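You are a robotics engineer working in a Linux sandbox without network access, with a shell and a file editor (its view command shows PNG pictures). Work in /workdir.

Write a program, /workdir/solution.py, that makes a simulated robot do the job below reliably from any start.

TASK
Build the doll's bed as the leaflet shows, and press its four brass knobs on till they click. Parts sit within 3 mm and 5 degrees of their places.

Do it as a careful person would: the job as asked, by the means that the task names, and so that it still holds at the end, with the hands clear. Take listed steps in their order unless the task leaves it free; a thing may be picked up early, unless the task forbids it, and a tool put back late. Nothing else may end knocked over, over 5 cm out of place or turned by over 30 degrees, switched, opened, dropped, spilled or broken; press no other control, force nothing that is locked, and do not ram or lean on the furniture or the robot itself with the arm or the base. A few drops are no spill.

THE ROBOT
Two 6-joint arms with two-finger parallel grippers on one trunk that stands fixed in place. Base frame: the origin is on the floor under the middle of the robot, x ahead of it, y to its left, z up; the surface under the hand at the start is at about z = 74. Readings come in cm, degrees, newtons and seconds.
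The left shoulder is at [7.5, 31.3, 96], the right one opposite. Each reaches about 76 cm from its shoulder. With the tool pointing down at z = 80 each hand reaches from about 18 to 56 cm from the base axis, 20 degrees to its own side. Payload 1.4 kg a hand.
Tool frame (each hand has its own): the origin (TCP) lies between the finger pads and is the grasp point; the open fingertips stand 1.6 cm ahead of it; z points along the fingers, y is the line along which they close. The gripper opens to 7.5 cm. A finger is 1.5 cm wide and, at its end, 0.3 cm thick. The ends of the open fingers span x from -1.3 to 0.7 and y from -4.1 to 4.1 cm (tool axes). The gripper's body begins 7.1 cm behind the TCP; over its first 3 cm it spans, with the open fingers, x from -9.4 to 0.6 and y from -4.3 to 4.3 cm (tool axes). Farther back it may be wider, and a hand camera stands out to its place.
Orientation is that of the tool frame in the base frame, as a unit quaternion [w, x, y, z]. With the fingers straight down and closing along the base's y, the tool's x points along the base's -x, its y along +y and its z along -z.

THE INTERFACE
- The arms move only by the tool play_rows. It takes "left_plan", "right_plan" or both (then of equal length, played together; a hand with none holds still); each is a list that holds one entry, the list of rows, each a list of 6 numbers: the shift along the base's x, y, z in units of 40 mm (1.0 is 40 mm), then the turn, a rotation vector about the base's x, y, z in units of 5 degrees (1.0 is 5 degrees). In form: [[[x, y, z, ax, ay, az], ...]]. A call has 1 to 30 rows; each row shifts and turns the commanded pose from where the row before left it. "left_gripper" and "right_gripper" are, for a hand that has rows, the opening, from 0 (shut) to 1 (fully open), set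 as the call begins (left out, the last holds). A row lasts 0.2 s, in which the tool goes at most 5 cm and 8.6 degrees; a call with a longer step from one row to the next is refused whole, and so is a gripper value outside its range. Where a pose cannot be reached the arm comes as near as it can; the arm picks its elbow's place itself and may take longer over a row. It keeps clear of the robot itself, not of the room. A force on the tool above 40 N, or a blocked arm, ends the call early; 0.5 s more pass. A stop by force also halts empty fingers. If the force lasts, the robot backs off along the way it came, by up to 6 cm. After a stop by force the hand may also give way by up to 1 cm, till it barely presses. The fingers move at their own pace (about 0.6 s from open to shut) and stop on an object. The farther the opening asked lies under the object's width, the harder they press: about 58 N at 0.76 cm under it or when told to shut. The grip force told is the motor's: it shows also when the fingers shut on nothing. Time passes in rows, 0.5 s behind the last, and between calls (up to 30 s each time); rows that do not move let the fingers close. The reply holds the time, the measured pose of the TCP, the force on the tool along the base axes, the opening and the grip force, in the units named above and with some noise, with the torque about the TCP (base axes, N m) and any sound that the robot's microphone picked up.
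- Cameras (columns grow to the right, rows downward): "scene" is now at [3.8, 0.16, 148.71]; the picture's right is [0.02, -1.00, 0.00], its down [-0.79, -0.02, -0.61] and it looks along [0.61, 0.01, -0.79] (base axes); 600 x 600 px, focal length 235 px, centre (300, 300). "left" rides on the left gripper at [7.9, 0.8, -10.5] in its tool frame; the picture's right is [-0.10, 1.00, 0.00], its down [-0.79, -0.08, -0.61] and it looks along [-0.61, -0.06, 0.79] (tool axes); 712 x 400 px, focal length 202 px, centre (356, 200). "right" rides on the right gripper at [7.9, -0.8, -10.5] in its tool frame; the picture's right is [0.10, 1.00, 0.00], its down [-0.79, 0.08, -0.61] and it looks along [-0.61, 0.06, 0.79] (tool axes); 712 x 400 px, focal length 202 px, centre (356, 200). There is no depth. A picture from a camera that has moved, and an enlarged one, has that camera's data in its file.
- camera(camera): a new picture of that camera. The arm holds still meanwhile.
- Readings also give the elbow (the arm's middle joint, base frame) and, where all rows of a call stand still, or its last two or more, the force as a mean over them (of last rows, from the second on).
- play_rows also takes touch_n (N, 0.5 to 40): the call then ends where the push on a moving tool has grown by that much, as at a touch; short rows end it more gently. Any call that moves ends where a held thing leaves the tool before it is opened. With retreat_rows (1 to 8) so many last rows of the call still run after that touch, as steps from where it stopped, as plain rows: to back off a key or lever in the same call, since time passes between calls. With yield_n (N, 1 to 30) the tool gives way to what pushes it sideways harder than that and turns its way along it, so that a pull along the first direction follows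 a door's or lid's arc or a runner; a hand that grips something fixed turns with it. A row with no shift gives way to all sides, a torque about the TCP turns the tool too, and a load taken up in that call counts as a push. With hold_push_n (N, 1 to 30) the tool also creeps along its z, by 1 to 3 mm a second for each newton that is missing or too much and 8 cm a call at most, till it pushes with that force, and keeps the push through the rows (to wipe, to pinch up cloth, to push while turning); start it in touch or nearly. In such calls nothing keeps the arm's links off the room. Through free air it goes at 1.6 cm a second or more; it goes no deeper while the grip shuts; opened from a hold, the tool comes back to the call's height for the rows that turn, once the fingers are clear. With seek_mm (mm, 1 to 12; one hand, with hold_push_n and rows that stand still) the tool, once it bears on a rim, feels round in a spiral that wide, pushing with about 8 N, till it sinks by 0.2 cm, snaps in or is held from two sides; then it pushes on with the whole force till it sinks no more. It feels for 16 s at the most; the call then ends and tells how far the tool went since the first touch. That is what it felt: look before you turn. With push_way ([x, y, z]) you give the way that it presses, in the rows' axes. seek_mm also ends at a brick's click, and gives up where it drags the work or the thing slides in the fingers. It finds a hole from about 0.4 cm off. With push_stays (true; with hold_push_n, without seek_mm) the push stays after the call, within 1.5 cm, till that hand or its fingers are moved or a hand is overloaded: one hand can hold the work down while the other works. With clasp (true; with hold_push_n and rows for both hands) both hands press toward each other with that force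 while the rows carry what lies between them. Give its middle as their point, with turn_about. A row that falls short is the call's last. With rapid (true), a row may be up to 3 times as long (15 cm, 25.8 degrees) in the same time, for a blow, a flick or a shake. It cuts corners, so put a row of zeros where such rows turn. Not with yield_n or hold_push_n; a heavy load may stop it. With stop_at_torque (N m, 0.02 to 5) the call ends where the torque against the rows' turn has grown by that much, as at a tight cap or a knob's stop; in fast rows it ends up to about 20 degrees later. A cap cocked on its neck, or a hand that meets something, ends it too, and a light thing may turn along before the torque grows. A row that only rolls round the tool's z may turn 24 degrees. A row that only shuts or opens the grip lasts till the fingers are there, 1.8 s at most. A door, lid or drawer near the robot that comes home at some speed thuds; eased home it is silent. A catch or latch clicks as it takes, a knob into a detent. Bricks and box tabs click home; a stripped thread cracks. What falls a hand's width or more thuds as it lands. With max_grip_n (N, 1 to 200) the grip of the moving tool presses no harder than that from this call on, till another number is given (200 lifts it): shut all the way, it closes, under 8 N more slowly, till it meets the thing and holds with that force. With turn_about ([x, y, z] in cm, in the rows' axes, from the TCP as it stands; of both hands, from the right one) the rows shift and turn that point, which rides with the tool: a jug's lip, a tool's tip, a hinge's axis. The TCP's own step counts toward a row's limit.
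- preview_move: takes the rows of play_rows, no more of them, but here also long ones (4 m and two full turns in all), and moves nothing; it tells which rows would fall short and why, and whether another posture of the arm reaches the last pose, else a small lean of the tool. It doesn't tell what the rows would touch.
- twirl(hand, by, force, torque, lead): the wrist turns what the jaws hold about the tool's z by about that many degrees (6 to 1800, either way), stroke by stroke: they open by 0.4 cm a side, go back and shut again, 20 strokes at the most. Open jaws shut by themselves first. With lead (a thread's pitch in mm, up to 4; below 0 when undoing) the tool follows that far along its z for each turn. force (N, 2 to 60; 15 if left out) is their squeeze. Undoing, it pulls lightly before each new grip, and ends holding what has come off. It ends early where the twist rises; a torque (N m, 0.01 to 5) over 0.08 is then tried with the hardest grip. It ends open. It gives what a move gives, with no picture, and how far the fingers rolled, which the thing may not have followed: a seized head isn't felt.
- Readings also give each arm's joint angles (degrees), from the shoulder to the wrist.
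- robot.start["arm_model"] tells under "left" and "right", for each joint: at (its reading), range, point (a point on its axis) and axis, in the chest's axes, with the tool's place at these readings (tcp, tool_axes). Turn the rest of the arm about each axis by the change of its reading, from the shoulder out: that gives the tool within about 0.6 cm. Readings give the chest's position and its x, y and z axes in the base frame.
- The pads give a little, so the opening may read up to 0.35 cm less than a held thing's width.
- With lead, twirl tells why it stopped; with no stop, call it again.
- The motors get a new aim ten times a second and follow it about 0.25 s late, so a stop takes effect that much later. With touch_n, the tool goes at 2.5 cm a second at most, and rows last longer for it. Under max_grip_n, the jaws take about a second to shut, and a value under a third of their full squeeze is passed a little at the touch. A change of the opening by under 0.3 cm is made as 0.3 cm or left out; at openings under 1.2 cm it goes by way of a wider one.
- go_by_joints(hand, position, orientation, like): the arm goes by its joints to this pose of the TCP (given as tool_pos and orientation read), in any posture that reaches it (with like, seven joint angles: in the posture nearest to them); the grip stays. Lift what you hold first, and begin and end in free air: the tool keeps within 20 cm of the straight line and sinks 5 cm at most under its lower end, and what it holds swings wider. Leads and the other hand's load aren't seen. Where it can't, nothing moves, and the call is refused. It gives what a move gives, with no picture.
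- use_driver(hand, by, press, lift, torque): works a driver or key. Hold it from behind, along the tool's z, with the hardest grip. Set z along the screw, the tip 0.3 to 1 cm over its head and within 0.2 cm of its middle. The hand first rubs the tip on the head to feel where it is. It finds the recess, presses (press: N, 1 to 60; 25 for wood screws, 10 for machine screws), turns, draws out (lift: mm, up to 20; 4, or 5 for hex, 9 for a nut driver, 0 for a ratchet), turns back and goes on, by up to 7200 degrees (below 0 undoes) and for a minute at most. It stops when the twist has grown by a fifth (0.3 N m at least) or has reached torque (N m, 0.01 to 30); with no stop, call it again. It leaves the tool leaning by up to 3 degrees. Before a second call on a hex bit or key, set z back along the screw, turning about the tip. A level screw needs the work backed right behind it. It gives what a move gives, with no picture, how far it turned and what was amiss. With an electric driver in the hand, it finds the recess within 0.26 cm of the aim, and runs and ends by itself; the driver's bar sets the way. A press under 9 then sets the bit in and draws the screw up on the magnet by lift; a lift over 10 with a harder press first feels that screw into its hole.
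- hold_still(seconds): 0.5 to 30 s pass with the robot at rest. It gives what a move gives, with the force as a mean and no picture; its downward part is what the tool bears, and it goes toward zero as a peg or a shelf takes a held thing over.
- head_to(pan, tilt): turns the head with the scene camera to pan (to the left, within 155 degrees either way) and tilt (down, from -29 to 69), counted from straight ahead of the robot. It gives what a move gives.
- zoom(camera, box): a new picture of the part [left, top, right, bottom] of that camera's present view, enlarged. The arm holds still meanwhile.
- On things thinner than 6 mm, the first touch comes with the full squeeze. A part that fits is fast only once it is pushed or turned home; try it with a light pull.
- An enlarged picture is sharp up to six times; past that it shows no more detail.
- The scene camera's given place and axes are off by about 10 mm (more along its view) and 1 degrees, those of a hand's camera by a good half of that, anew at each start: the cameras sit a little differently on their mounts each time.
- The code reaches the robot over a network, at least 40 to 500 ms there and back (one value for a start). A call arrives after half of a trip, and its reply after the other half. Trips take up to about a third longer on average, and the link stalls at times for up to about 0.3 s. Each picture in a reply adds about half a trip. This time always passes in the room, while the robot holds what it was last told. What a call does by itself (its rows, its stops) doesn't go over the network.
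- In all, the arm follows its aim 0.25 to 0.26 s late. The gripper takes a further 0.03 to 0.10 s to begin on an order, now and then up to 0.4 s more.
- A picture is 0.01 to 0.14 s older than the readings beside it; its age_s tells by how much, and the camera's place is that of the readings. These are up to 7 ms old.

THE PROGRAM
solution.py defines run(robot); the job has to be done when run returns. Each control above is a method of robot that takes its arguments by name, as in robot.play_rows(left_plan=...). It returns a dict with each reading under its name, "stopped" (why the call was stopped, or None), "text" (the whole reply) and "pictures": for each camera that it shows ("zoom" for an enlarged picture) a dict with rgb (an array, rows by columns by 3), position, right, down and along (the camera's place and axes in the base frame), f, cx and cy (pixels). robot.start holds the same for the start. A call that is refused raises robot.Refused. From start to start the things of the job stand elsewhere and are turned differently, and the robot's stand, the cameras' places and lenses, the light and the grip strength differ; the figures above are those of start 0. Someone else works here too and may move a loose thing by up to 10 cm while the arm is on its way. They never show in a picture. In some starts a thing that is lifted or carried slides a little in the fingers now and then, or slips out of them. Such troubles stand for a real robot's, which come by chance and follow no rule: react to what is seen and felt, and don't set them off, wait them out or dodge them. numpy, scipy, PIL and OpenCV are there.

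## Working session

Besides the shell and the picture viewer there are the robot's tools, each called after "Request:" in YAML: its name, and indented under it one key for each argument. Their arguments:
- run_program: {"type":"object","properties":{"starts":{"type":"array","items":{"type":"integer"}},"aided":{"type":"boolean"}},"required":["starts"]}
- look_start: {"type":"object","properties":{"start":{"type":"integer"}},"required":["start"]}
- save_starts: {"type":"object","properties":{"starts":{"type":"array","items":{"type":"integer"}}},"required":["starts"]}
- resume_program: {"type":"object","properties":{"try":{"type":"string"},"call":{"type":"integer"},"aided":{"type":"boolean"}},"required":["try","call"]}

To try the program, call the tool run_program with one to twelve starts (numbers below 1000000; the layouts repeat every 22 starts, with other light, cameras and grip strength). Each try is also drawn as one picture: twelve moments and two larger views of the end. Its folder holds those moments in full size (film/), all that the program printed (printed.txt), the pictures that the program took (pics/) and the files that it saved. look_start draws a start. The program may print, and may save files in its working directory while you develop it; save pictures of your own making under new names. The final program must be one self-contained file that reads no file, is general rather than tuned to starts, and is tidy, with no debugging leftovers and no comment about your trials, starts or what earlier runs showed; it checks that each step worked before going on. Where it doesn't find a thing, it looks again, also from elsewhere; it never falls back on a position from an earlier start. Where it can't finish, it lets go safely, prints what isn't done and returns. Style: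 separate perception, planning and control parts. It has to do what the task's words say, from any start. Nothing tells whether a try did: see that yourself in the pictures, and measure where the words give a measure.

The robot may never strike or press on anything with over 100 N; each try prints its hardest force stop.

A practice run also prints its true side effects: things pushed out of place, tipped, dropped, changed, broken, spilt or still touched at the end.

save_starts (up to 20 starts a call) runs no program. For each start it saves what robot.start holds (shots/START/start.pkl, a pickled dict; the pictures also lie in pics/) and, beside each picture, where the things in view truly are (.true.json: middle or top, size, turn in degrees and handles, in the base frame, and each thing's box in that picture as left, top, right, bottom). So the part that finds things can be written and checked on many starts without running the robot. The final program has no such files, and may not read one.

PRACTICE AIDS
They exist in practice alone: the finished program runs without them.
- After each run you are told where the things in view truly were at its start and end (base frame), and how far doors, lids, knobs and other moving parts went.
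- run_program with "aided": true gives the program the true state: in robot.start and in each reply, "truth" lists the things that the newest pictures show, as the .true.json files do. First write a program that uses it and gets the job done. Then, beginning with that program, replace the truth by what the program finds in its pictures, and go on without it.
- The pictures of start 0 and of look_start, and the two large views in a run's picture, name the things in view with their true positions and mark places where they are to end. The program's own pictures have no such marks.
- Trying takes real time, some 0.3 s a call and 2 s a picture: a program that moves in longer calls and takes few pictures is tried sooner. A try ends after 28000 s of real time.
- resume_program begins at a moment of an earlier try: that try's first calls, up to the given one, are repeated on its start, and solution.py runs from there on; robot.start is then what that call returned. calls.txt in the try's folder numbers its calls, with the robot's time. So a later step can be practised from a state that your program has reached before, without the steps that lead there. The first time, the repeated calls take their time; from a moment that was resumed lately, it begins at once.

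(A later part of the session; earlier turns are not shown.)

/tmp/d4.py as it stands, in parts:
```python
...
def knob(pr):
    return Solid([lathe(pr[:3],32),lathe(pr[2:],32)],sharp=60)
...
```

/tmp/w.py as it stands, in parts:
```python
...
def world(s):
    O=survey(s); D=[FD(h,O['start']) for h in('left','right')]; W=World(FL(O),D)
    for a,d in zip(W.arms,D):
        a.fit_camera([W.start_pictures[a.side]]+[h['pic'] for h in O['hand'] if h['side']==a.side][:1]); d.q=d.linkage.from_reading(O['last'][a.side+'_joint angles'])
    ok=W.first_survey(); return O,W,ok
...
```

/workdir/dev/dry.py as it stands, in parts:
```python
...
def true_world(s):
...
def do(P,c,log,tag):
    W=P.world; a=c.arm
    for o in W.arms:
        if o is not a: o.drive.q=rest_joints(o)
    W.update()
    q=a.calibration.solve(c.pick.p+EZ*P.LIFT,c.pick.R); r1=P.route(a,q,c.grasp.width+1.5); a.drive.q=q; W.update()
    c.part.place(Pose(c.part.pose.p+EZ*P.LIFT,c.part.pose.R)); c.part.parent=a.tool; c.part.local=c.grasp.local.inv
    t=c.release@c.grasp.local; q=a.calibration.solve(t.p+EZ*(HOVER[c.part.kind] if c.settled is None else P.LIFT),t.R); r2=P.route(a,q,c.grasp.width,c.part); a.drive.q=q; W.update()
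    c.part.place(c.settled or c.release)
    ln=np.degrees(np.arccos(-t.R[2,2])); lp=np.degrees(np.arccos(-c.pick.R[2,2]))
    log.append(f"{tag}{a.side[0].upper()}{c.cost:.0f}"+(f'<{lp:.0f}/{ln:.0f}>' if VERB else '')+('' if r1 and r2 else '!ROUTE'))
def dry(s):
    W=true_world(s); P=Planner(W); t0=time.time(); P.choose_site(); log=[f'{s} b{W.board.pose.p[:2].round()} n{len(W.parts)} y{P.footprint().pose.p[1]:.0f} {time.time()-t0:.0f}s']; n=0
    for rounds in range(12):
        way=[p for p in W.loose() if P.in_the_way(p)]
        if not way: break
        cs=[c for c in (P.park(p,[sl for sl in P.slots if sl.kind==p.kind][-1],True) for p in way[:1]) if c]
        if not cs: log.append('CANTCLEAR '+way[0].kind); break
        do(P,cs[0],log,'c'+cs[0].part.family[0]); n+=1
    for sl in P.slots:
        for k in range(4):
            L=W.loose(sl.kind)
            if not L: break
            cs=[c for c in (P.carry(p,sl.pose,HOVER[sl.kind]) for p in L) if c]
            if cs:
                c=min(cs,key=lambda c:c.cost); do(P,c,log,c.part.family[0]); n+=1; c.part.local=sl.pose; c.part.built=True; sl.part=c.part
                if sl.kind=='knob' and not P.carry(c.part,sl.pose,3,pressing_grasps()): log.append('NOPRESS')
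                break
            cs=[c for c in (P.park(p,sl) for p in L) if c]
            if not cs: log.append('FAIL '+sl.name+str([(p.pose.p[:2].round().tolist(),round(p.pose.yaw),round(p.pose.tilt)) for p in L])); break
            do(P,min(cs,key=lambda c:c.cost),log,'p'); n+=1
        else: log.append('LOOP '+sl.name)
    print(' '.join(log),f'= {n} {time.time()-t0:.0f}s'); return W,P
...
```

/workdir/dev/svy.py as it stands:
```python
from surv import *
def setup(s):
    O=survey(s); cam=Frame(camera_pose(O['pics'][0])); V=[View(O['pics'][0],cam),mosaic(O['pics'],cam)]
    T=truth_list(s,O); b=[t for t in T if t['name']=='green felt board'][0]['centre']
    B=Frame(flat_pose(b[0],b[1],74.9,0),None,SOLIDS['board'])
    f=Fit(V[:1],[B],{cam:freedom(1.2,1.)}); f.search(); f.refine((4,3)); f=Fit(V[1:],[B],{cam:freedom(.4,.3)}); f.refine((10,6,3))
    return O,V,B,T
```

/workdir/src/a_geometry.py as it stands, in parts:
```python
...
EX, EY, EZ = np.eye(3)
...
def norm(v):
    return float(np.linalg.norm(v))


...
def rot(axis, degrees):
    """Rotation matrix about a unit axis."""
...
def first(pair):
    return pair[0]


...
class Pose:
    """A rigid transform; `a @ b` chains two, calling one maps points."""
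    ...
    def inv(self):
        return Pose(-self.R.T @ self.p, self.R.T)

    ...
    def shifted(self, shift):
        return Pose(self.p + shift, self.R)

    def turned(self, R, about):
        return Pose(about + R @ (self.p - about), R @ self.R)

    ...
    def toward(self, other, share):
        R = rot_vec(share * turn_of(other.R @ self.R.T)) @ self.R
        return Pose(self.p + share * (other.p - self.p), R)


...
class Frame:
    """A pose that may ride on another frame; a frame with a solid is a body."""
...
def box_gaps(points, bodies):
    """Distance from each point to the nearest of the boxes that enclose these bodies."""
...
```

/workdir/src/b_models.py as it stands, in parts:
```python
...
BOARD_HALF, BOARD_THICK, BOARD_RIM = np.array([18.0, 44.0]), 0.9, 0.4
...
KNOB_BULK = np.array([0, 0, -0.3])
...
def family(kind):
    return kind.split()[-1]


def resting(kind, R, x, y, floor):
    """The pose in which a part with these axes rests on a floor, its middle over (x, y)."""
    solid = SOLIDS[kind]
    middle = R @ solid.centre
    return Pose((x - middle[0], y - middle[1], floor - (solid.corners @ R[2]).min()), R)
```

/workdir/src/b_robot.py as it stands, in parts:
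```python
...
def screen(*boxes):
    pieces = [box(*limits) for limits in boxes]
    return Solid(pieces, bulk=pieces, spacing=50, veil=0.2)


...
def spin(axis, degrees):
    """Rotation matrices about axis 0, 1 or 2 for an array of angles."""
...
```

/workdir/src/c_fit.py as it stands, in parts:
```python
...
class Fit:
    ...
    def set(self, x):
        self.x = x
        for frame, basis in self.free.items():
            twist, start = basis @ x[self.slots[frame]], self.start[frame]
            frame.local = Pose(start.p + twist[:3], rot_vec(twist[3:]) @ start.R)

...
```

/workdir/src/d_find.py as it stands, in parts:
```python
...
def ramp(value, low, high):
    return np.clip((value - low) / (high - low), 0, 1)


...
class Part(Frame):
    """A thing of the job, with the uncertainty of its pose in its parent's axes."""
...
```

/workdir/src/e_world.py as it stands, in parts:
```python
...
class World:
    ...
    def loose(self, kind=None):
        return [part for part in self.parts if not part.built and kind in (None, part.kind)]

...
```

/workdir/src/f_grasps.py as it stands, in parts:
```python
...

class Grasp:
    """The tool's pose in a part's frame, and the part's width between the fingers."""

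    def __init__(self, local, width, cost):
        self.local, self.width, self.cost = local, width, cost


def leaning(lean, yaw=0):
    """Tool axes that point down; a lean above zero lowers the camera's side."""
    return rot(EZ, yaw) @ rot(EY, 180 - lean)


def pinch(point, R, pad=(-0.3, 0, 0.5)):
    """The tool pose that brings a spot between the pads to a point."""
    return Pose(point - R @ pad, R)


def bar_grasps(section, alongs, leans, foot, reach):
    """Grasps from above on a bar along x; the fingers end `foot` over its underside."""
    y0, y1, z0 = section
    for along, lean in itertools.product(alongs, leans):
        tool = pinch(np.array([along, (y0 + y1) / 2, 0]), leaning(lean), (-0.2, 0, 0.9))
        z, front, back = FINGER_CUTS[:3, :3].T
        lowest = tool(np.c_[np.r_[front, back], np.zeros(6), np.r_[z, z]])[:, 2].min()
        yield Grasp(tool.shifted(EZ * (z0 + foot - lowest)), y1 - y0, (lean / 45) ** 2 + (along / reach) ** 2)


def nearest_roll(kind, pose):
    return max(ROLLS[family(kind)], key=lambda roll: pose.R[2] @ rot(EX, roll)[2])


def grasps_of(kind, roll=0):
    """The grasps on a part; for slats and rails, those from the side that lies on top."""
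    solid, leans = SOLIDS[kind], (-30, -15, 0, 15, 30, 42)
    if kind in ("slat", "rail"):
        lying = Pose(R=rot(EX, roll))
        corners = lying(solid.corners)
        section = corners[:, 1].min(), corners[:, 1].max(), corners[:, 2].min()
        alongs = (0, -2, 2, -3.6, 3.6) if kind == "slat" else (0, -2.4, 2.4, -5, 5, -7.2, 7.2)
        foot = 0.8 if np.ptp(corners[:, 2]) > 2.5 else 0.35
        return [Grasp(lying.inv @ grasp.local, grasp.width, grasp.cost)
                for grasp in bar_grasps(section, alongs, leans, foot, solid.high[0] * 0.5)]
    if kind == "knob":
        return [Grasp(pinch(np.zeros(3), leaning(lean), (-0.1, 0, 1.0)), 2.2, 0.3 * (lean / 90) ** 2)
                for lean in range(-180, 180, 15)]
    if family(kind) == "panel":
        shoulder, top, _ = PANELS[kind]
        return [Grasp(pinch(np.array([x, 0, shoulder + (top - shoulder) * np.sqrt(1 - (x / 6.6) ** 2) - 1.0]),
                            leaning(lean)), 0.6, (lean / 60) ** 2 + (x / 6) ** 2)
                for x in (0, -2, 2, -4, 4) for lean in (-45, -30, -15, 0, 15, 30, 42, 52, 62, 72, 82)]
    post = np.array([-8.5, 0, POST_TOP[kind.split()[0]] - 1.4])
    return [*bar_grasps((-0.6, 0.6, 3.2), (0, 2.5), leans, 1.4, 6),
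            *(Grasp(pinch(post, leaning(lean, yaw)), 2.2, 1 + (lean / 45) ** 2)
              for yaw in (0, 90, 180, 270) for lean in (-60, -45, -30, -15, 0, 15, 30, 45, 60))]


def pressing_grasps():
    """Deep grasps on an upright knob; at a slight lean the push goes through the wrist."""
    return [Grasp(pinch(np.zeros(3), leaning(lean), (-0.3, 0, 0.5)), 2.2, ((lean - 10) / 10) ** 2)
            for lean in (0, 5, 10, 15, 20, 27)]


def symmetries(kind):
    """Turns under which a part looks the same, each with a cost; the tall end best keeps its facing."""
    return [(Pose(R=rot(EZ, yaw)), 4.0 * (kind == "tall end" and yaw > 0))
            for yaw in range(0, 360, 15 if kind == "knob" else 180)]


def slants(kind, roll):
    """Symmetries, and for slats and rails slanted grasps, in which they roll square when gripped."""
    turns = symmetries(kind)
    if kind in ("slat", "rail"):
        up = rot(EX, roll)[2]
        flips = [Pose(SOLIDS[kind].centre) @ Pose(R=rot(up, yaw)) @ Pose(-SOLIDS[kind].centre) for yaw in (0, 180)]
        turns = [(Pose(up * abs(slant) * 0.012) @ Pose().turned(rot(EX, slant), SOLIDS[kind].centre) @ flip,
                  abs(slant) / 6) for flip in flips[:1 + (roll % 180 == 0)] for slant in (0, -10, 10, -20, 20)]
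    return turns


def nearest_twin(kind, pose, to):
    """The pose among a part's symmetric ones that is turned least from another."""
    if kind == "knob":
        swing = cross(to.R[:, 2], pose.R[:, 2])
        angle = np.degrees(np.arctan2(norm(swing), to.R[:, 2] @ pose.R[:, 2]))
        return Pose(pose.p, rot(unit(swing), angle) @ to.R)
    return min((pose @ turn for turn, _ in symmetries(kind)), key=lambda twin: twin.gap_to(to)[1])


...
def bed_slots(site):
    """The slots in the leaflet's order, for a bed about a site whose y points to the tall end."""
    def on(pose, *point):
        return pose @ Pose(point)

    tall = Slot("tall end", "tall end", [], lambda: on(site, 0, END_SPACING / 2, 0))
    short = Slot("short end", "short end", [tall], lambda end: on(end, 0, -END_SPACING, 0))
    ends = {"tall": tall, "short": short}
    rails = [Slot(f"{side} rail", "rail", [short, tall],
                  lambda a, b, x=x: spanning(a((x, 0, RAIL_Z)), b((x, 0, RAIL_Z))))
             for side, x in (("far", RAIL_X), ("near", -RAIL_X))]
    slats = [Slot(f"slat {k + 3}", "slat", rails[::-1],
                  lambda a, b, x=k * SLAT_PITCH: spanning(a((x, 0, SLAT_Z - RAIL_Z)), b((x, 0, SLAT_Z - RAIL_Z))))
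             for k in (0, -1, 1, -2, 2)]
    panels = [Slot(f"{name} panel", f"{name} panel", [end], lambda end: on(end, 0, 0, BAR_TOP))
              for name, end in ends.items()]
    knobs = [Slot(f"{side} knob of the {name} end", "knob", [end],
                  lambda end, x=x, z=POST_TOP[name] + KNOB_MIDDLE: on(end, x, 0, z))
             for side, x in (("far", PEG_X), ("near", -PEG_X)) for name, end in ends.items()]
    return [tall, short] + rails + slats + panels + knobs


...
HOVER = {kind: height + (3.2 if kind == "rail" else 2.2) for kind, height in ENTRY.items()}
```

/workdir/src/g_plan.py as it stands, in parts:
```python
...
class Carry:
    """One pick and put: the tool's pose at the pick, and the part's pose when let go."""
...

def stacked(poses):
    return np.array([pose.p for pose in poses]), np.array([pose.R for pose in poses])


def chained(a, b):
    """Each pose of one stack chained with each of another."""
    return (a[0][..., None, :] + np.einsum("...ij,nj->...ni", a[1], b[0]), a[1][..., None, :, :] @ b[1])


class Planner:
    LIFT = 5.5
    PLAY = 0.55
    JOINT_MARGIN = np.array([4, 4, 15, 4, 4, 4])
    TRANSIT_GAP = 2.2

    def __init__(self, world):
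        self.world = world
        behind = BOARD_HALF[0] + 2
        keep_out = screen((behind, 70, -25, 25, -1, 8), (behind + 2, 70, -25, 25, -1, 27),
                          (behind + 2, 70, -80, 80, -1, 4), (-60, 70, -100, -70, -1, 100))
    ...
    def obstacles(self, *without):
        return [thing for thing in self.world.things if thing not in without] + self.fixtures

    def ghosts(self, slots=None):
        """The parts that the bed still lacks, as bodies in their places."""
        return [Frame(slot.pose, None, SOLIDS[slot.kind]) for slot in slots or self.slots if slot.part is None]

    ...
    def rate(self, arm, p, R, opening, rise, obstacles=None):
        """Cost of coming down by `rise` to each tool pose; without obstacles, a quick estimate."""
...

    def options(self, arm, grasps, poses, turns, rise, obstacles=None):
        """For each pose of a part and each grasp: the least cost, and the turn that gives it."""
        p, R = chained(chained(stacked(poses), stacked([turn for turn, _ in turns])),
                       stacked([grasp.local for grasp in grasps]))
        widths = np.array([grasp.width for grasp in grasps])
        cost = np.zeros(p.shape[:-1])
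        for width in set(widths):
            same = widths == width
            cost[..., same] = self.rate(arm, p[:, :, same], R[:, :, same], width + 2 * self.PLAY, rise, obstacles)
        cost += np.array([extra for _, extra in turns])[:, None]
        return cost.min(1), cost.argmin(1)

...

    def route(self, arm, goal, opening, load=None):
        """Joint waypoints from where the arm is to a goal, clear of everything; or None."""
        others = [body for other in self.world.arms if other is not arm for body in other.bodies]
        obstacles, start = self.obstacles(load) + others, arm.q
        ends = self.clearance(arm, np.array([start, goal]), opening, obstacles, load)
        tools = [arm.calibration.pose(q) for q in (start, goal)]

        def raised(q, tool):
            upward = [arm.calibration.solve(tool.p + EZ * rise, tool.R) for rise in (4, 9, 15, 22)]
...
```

```bash
cd /workdir; python - <<'E'
s=open('src/f_grasps.py').read()
a=s.index('class Grasp'); b=s.index('def leaning')
s=s[:a]+'''class Grasp:
    """The tool's pose in a part's frame, and the part's width between the fingers.

    In a rough grasp the tool comes to another pose, `approach`, and the part turns as it is gripped.
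    """

    def __init__(self, local, width, cost, approach=None, span=None):
        self.local, self.width, self.cost, self.rough = local, width, cost, approach is not None
        self.approach, self.span = approach or local, span or width


'''+s[b:]
s=s.replace('''def bar_grasps(section, alongs, leans, foot, reach):''','''def bar_grasps(section, alongs, leans, foot, reach, yaws=(0,)):''')
s=s.replace('''    for along, lean in itertools.product(alongs, leans):
        tool = pinch(np.array([along, (y0 + y1) / 2, 0]), leaning(lean), (-0.2, 0, 0.9))''','''    for along, lean, yaw in itertools.product(alongs, leans, yaws):
        tool = pinch(np.array([along, (y0 + y1) / 2, 0]), leaning(lean, yaw), (-0.2, 0, 0.9))''')
s=s.replace('''        return [Grasp(lying.inv @ grasp.local, grasp.width, grasp.cost)
                for grasp in bar_grasps(section, alongs, leans, foot, solid.high[0] * 0.5)]''','''        upright = bar_grasps(section, alongs, leans, foot, solid.high[0] / 2, (0, 180) if roll % 180 else (0,))
        return [Grasp(lying.inv @ grasp.local, grasp.width, grasp.cost) for grasp in upright]''')
s=s.replace("for lean in (0, 5, 10, 15, 20, 27)]","for lean in (0, 5, 10, 15, 20, 27, 35)]").replace("((lean - 10) / 10) ** 2","((lean - 10) / 12) ** 2")
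a=s.index('def slants'); b=s.index('def nearest_twin')
s=s[:a]+s[b:]
s=s.replace('''def pressing_grasps''','''def rough_grasps(kind, roll):
    """Grasps askew, for parts that lie too far off or too close to something for a square one."""
    grasps = []
    if kind == "knob":
        for twist, lean in itertools.product((30, 60, 90, 120, 150, 210, 240, 270, 300, 330), (-15, 0, 15, 30)):
            tool = pinch(KNOB_BULK / 2, leaning(90) @ rot(EZ, twist) @ rot(EY, -lean), (-0.1, 0, 1.05))
            grasps.append(Grasp(tool, 2.8, 3 + (lean / 45) ** 2, tool, 3.2))
    elif kind in ("slat", "rail"):
        up = rot(EX, roll)[2]
        for grasp, (twist, slant) in itertools.product(grasps_of(kind, roll), (
                (0, 10), (0, -10), (0, 20), (0, -20), (20, 0), (-20, 0), (35, 0), (-35, 0), (35, 10), (-35, 10),
                (35, -10), (-35, -10))):
            tool = grasp.local.turned(rot(up, twist) @ rot(EX, slant), grasp.local((-0.2, 0, 0.9)))
            span = grasp.width + abs(twist) / 14
            grasps.append(Grasp(grasp.local, grasp.width, grasp.cost + 1 + abs(twist) / 12 + abs(slant) / 6,
                                tool.shifted(up * abs(slant) * span * 0.006), span))
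    return grasps


def pressing_grasps''')
s=s.replace("for k in (0, -1, 1, -2, 2)]","for k in (2, -2, 1, -1, 0)]")
open('src/f_grasps.py','w').write(s)

s=open('src/g_plan.py').read()
a=s.index('    def options('); b=s.index('    def route(')
s=s[:a]+'''    def options(self, arm, kind, grasps, poses, rise, obstacles=None, picking=False):
        """For each pose of a part and each grasp: the least cost, and the symmetry that gives it."""
        turns, extra = zip(*symmetries(kind))
        p, R = chained(chained(stacked(poses), stacked(turns)),
                       stacked([grasp.approach if picking else grasp.local for grasp in grasps]))
        widths = np.array([grasp.span if picking else grasp.width for grasp in grasps])
        cost = np.zeros(p.shape[:-1])
        for width in set(widths):
            same = widths == width
            cost[..., same] = self.rate(arm, p[:, :, same], R[:, :, same], width + 2 * self.PLAY, rise, obstacles)
        cost += np.array(extra)[:, None]
        return cost.min(1), cost.argmin(1)

    def picks(self, part, arm, grasps, obstacles, rise=LIFT):
        """The grasps that can take a part as it lies, each with its cost and tool pose, best first."""
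        if not grasps:
            return []
        cost, turn = self.options(arm, part.kind, grasps, [part.pose], rise, obstacles, picking=True)
        turns = symmetries(part.kind)
        return sorted(((c + grasp.cost, grasp, part.pose @ turns[k][0] @ grasp.approach)
                       for c, k, grasp in zip(cost[0], turn[0], grasps) if np.isfinite(c)), key=first)

    def _carry(self, part, arm, picks, pose, rise, obstacles):
        if not picks:
            return None
        put, turn = self.options(arm, part.kind, [grasp for _, grasp, _ in picks], [pose], rise, obstacles)
        k = np.argmin(total := put[0] + [cost for cost, _, _ in picks])
        release = pose @ symmetries(part.kind)[turn[0, k]][0]
        return Carry(part, arm, *picks[k][1:], release, total[k]) if np.isfinite(total[k]) else None

    @staticmethod
    def _grasps(part, rough):
        return (rough_grasps if rough else grasps_of)(part.kind, nearest_roll(part.kind, part.pose))

    def direct(self, part, slot, rough=False, ghosts=(), exact=True):
        """The cheapest way of taking a part to its slot in one grip, or None."""
        if rough and part.kind == "knob":
            return None
        grasps = self._grasps(part, rough)
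        at_pick, at_put = (self.obstacles(*w) + list(ghosts) if exact else None for w in ((), (part,)))
        return cheapest(self._carry(part, arm, self.picks(part, arm, grasps, at_pick), slot.pose,
                                    HOVER[part.kind], at_put) for arm in self.world.arms)

    def press(self, knob, ghosts=()):
        """The best grasp from above on a knob that stands on its peg, or None."""
        found = [Carry(knob, arm, grasp, tool, knob.pose, cost) for arm in self.world.arms for cost, grasp, tool
                 in self.picks(knob, arm, pressing_grasps(), self.obstacles() + list(ghosts), self.PRESS_LIFT)[:1]]
        return cheapest(found)

    def room_before(self, kind):
        """What the bed takes up on the felt by the time that parts of a kind have their turn."""
        if family(kind) in ("end", "rail"):
            return self.ghosts(self.slots[:{"tall end": 0, "short end": 1, "rail": 2}[kind]])
        middle = self.slots[0].pose.toward(self.slots[1].pose, 0.5)
        return [Frame(middle, None, screen((-9.6, 9.6, -16.1, 16.1, 0, 7.5)))] + self.ghosts(self.slots[:2])

    def _spots(self, part, obstacles, count=300):
        """Free places on the felt, each as the pose of letting go, the pose after, and a cost."""
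        random, board, solid = np.random.default_rng(0), self.world.board.pose, part.solid
        roll = nearest_roll(part.kind, part.pose)
        if part.kind == "knob":
            rolls, count = [(90, 90)], count // 2
        elif part.family == "end" or roll == 0:
            rolls = [(0, 0)]
        else:
            rolls = [(roll - 58 * np.sign(roll), roll - 90 * np.sign(roll)), (roll, roll)]
        tries = count * (60 if part.kind == "rail" else 15)
        middles = board(np.c_[random.uniform(2 - BOARD_HALF, BOARD_HALF - (7, 2), (tries, 2)), np.zeros(tries)])
        yaws = random.uniform(0, 360, tries)
        lying = resting(part.kind, rot(EX, rolls[0][1]), 0, 0, 0)
        spread = lying(solid.balls[:, :3]) @ np.swapaxes(spin(2, yaws), 1, 2)
        borne = middles[:, None] + spread * (0.7 if part.kind in ("slat", "rail") else 1)
        inside = np.all(np.abs(board.inv(borne)[..., :2]) < BOARD_HALF - 2, (1, 2))
        gaps = np.zeros(tries)
        gaps[inside] = (box_gaps((middles[:, None] + spread)[inside], obstacles) - solid.balls[:, 3]).min(1)
        spots = []
        for k in np.flatnonzero(gaps > (3.5 if len(rolls) > 1 else 1.8))[:count]:
            poses = [resting(part.kind, rot(EZ, yaws[k]) @ rot(EX, angle), *middles[k])
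                     for angle in rolls[k % len(rolls)]]
            spots.append((*poses, 1.5 * ramp(gaps[k], 6, 1.8)))
        return spots

    def park(self, part, slot, rough=False, for_long=False):
        """A carry to a free place from which the part goes best to its slot, or None."""
        arms, kind = self.world.arms, part.kind
        picks = [self.picks(part, arm, self._grasps(part, rough), self.obstacles()) for arm in arms]
        bed = self.room_before(kind) if for_long else []
        spots = self._spots(part, self.obstacles(part) + bed) if any(picks) and part.family != "panel" else []
        if not spots:
            return None
        release, settled, crowding = zip(*spots)
        earlier = self.ghosts(self.slots[:self.slots.index(slot)])
        fixed = [thing for thing in self.obstacles() if getattr(thing, "built", True)] + earlier
        seated = Part(kind, slot.pose)
        puts = [self.picks(seated, arm, grasps_of(kind), fixed, HOVER[kind]) for arm in arms]

        def legs(ends, poses):
            cost = np.full((len(arms), len(poses)), np.inf)
            for k, (arm, own) in enumerate(zip(arms, ends)):
                if own:
                    before, grasps, _ = zip(*own[:14])
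                    cost[k] = (self.options(arm, kind, grasps, poses, self.LIFT)[0] + before).min(1)
            return cost

        there, onward = legs(picks, release), legs(puts, settled)
        handy = self.world.board.pose.p[0] - 10, 0
        detour = np.array([12 + norm(pose.p[:2] - handy) / 5 + abs(nearest_roll(kind, pose)) / 15 * (kind != "knob")
                           for pose in settled])
        estimate, best = there.min(0) + np.minimum(onward.min(0), detour) + crowding, None
        for k in np.argsort(estimate)[:40]:
            if estimate[k] >= (best.cost - 0.7 if best else np.inf):
                break
            a, b = there[:, k].argmin(), onward[:, k].argmin()
            carry = self._carry(part, arms[a], picks[a][:30], release[k], self.LIFT, self.obstacles(part))
            if carry:
                after = Part(kind, settled[k])
                again = self.picks(after, arms[b], [grasp for _, grasp, _ in puts[b]],
                                   self.obstacles(part) + earlier + [after])
                ahead = {grasp: cost - grasp.cost for cost, grasp, _ in puts[b]}
                carry.settled = settled[k]
                carry.cost += min([detour[k]] + [cost + ahead[grasp] for cost, grasp, _ in again]) + crowding[k]
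                best = cheapest((best, carry))
        return best

    def next_carry(self, parts, slot, for_long=False):
        """The best next move toward filling a slot with one of these parts, or None."""
        best = None
        for parking, rough, extra in ((False, False, 0), (True, False, 2), (False, True, 2), (True, True, 5)):
            if best and best.cost < extra + 3 or for_long and not parking:
                continue
            carry = cheapest(self.park(part, slot, rough, for_long) if parking else self.direct(part, slot, rough)
                             for part in parts)
            if carry:
                carry.cost += 2 * parking
            best = cheapest((best, carry))
        return best

    def in_the_way(self, part):
        """Whether a loose part lies in the bed's room, or so near that it couldn't be taken later."""
        room = self.room_before(part.kind)
        gap = gap_between(part, room)
        if part.family in ("panel", "holder") or gap > 12:
            return False
        if gap < (4 if part.family == "end" else 1.2):
            return True
        later = [slot for slot in self.slots if slot.kind == part.kind][0]
        before, grasps = self.ghosts(self.slots[:self.slots.index(later)]), self._grasps(part, False)
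        now, then = (min([9] + [pick[0] for arm in self.world.arms
                                for pick in self.picks(part, arm, grasps, self.fixtures + bed)[:1]])
                     for bed in ([], before))
        return then > now + 3 or then == 9

    def choose_site(self):
        """Lays the bed along the board's near edge, where it takes the fewest moves to build."""
        board, ranked = self.world.board.pose, []
        for y in np.arange(-26, 26.1, 1.5):
            self.slots = bed_slots(board @ Pose((10.4 - BOARD_HALF[0], y, 0)))
            if max(abs(slot.pose.p[1]) for slot in self.slots[:2]) < 40:
                ranked.append((self._site_cost(), self.slots))
        ranked.sort(key=first)
        best = (np.inf, ranked[0][1])
        for cost, self.slots in ranked:
            if cost < best[0]:
                best = min(best, (cost + self._reach_cost(), self.slots), key=first)
        self.slots = best[1]

    def _site_cost(self):
        cost = 0.0
        for thing in self.world.things:
            weight = {"rail": 8, "end": 0, "panel": 100, "holder": 100}.get(thing.family, 4)
            if weight:
                gap = gap_between(thing, self.room_before(thing.kind))
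                cost += weight * ramp(gap, 3.0 if weight == 100 else 6.0, 1.2)
            slots = [slot for slot in self.slots if slot.kind == thing.kind]
            if slots and thing.family not in ("knob", "panel"):
                carry = self.direct(thing, slots[-1], exact=False)
                cost += min(carry.cost if carry else np.inf, 6)
        return cost

    def _reach_cost(self):
        """The cost of the steps that leave no choice: the far rail, the panels and the far knobs."""
        ends, rail = self.ghosts(self.slots[:2]), Part("rail", self.slots[2].pose)
        costs = [min([60] + [pick[0] for arm in self.world.arms for pick in
                             self.picks(rail, arm, grasps_of("rail"), ends + self.fixtures, HOVER["rail"])[:1]])]
        things, self.world.parts = self.world.parts, self.world.loose("tall panel") + self.world.loose("short panel")
        for slot in self.slots[9:11]:
            for panel in self.world.loose(slot.kind):
                carry = self.direct(panel, slot, ghosts=ends)
                costs.append(carry.cost if carry else 15 if slot.kind == "tall panel" else 60)
                self.world.parts = [part for part in self.world.parts if part is not panel]
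        for slot in self.slots[11:13]:
            carry = self.press(Part("knob", slot.pose), ends)
            costs.append(1.5 * carry.cost if carry else 60)
        self.world.parts = things
        return sum(costs)

'''+s[b:]
s=s.replace('''    LIFT = 5.5
''','''    LIFT, PRESS_LIFT = 5.0, 2.8
''')
s=s.replace("for slot in slots or self.slots if","for slot in slots if").replace("def ghosts(self, slots=None):","def ghosts(self, slots):")
s=s.replace('''def stacked(poses):''','''def cheapest(carries):
    return min((carry for carry in carries if carry), key=lambda carry: carry.cost, default=None)


def gap_between(part, bodies):
    balls = part.solid.balls
    return (box_gaps(part.pose(balls[:, :3]), bodies) - balls[:, 3]).min()


def stacked(poses):''')
open('src/g_plan.py','w').write(s)
s=open('dev/dry.py').read()
a=s.index('def dry(s)'); b=s.index('VERB=0')
s=s[:a]+'''def desc(L): return str([(p.middle[:2].round().astype(int).tolist(),round(p.pose.yaw),round(p.pose.tilt)) for p in L])
def dry(s):
    W=true_world(s); P=Planner(W); t0=time.time(); P.choose_site(); log=[f'{s} b{W.board.pose.p[:2].round()} n{len(W.parts)} y{P.slots[0].pose.p[1]-13.5:.0f} {time.time()-t0:.0f}s']; n=0
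    for rounds in range(12):
        way=[p for p in W.loose() if P.in_the_way(p)]
        if not way: break
        c=next(filter(None,(P.next_carry([p],[sl for sl in P.slots if sl.kind==p.kind][-1],True) for p in way)),None)
        if not c: log.append('CANTCLEAR '+way[0].kind+desc(way)); break
        do(P,c,log,'c'+c.part.family[0]); n+=1
    for sl in P.slots:
        for k in range(4):
            L=W.loose(sl.kind)
            if not L: break
            c=P.next_carry(L,sl)
            if not c: log.append('FAIL '+sl.name+desc(L)); break
            do(P,c,log,c.part.family[0] if c.settled is None else '_'); n+=1
            if c.settled is None:
                c.part.local=sl.pose; c.part.built=True; sl.part=c.part
                if sl.kind=='knob': pr=P.press(c.part); log[-1]+=f'/{pr.cost:.0f}' if pr else 'NOPRESS'
                break
        else: log.append('LOOP '+sl.name+desc(L))
    print(' '.join(log),f'= {n} {time.time()-t0:.0f}s'); return W,P
'''+s[b:]
s=s.replace('''{c.cost:.0f}"+''','''{c.cost:.0f}"+'~'*c.grasp.rough+''').replace("('' if r1 and r2 else '!ROUTE')","('' if r1 else '!R1')+('' if r2 else '!R2')")
open('dev/dry.py','w').write(s)
E
cat > dev/dryall.sh <<'E'
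cd /workdir; (python dev/dry.py 0 1 2 3 4 5 6 7 8 9 > /tmp/o1 2>&1 &  python dev/dry.py 10 11 12 13 14 15 16 17 18 19 > /tmp/o2 2>&1; wait); cat /tmp/o1 /tmp/o2
E
bash dev/dryall.sh
```

```text
0 b[49.  0.] n15 y-5 4s ckR5 ckR4 ckR6 eL1 eR2 _L4 rR1!R2 rL2 sL1 sL3 sL2 sL1 _L25 _L24 _L24 _L24 LOOP slat 3[([40, 19], 169, 90)] pR1 pR0 kR2/1 _R4 kR1/0 _R5 kR1/0 _R5 kR1/0 = 25 12s
1 b[54. -5.] n15 y-6 4s ckR4 ckR6 eL2 eR1 _L5 rR2!R2 rL3 sL1 _L7 sR2 sL1 sL2 sL9~ pR2 pR1 _R5 kR2/5 kR1/1 kR2/0 kR2/0 = 20 10s
2 b[54. -5.] n15 y-7 3s ckR4 ckR3 ckR5 ckR6 eL2 eR2 _L5 rR1!R2 rL3!R2 sL1 _L5 sR3 sL1 sL2 sL3 pR2 pR0 kR2/5 kR3/1 kR1/0 kR1/0 = 21 9s
3 b[54.  5.] n15 y0 4s csL4 csL6 ckR4 ckR4 eL2 eR3 _L5 rR2!R2 rL2 sL1 sL2 sL1 sL1 sL6~ pR2 pR1 _R5 kR2/2 kR1/2 _R4 kR1/0 kR1/0 = 22 9s
4 b[ 49. -10.] n15 y-12 4s csR4 ckR5 eL2 eR1 rR2!R2 rL3 sR1 _L3 sR1 sL1 sL3 sL2 pR1 pR0 _R4 kR2/3 _R4 kR1/0 _R6 kR1/0 _R5 kR1/0 = 22 11s
5 b[49. 15.] n15 y6 3s csL5 ckR5 ckR5 eL1 eL2 rL2 rL1 sL0 sL1 sL0 sL1 sL2 FAIL tall panel[([48, -21], 0, 0)] pR4 kR1/0 kR1/1 kR1/0 kL3/0 = 17 8s
6 b[49.  5.] n15 y2 4s csL11~ ckR7 ckR5 eL1 eR2 rL2 rL6~ sL1 sL1 sL1 sL1 sL1 pR3 pR0 _R6 kR2/1 kR1/1 _R6 kR2/0 _R8~ kR1/0 = 21 10s
7 b[49.  0.] n15 y-6 4s csL4 ckR6 ckR4 eL1 eR1 rR1!R2 rL2 sL1 sL4 sL1 sL1 sL6~ pR1 pR0 _R8~ kR2/2 _R4 kR1/0 _R4 kR1/0 _R6 kR1/0 = 22 12s
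8 b[ 49. -20.] n14 y-18 3s csR3 ckR5 ckR6 ckR5 eR2 eR1 rR1!R2 rR1 sL1 sR0 sL2 sR3 sL6~ pR1 pR1 kR2/3 kR1/0 kR2/0 = 18 7s
9 b[54.  5.] n15 y0 3s csL5 ckR8~ ckR5 eL2 eR1 _L5 rR2!R2 rL2 sL1 sL2 sL1 sL1 sL2 pR2 pR1 _R5 kR2/2 kR3/2 _R4 kR1/0 _R5 kR1/0 = 22 8s
10 b[ 49. -10.] n15 y-12 3s ceR4 ckR5 CANTCLEAR knob[([30, -16], 115, 90)] eL2 eR1 rR2!R2 rL3 sL1 _L3 sR1 sL1 sL5~ _L24 _L23 _L23 _L23 LOOP slat 3[([39, 12], 159, 90)] pR1 pR0 _R4 kR2/3 _R4 kR1/0 _R6 kR2/0 FAIL near knob of the short end[([30, -16], 115, 90)] = 23 13s
11 b[49. 10.] n15 y0 3s ckL5 ckR5 ckR4 eL1 eR3 rL3!R2 rL1 sL1 sL1 sL1 sL1 sL6~ pR2 pR0 kL1/1 kR1/0 kR2/0 FAIL near knob of the short end[([29, 18], -14, 90)] = 17 7s
12 b[54. -5.] n15 y-8 3s csL6 ckR9~ ckR6 ckR6 eL2 eR1 _L5 rR1!R2 rL3!R2 sL1 _L5 sR2 sL1 sL2 sL9~ pR2 pR0 kR2/5 kR1/1 kR1/0 _R3 kR1/0 = 22 10s
13 b[ 49. -10.] n15 y-12 3s csR3 ckL5 ckR7 ckL9 eL2 eR1 rR2!R2 rL3 sL1 sR0 sL1 sL3 sL5~ pR1 pR0 kL1/3 kR2/0 _R5 kR2/0 _R4 kR1/0 = 21 9s
14 b[54. 10.] n15 y0 3s csL4 ckR5 ckR5 eL2 eR2 _L5 rR2!R2 rL2 sL1 sL2 sL1 sL1 sL2 pR3 pR1 kR2/2 kR1/2 _R4 kR1/0 _R5 kR0/0 = 21 8s
15 b[ 49. -10.] n15 y-15 4s csL8~ csR8 ckR8~ ckR6 ckL10~ eL2 eR1 rR1!R2 rR2 sR1 sR4 sL1 _L3 sR1 sL6~ pR1 pR0 kR2/3 kR3/0 kL3/0 kR1!R2/0 = 21 10s
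16 b[ 49. -20.] n14 y-16 3s ckR4 ckR4 ckR6 eR2 eR1 rR1!R2 rR1 sL1 sR2 sL1 _L4 sR1 sL6~ pR1 pR1 kR2/3 kR1/0 _R7 kR2/0 = 19 7s
17 b[54.  0.] n15 y-2 4s ckR4 ckR4 eL2 eR2 _L5 rR2!R2 rL2 sL1 sL2 sL1 sL1 sL2 pR2 pR0 kR2/3 kR1/1 kR2/0 _R3 kR1/0 = 19 8s
18 b[54.  5.] n15 y2 4s csL6 ckR4 ckR5 eL2 eR2 _L5 rR2!R2 rL2 sL1 sL1 sL1 sL1 sL6~ pR3 pR1 _R5 kR2/2 kR1/2 kR1/0 _R5 kR1/0 = 21 10s
19 b[54.  5.] n15 y0 4s ckR3 ckR4 ckR5 eL2 eR2 _L5 rR2!R2 _L6!R2 rL2 sL1 sL2 sL1 sL2 sL6~ pR2 pR1 kR2/2 kR1/2 kR1/0 _R5 kR1/0 = 21 8s
```

```bash
cd /workdir; ls; wc -l src/*.py dev/*
```

```text
dev
pics
runs
shots
solution.py
src
start0
   250 src/a_geometry.py
   110 src/b_models.py
   212 src/b_robot.py
   290 src/c_fit.py
   264 src/d_find.py
   177 src/e_world.py
   149 src/f_grasps.py
   334 src/g_plan.py
    99 src/h_drive.py
    37 dev/base.py
     3 dev/build.sh
    27 dev/draw.py
    58 dev/dry.py
     1 dev/dryall.sh
     4 dev/env.py
    36 dev/kin.py
    14 dev/mont.py
    49 dev/param.py
     8 dev/surv.py
     7 dev/svy.py
    16 dev/truth.py
    12 dev/util.py
    18 dev/why.py
  2175 total
```

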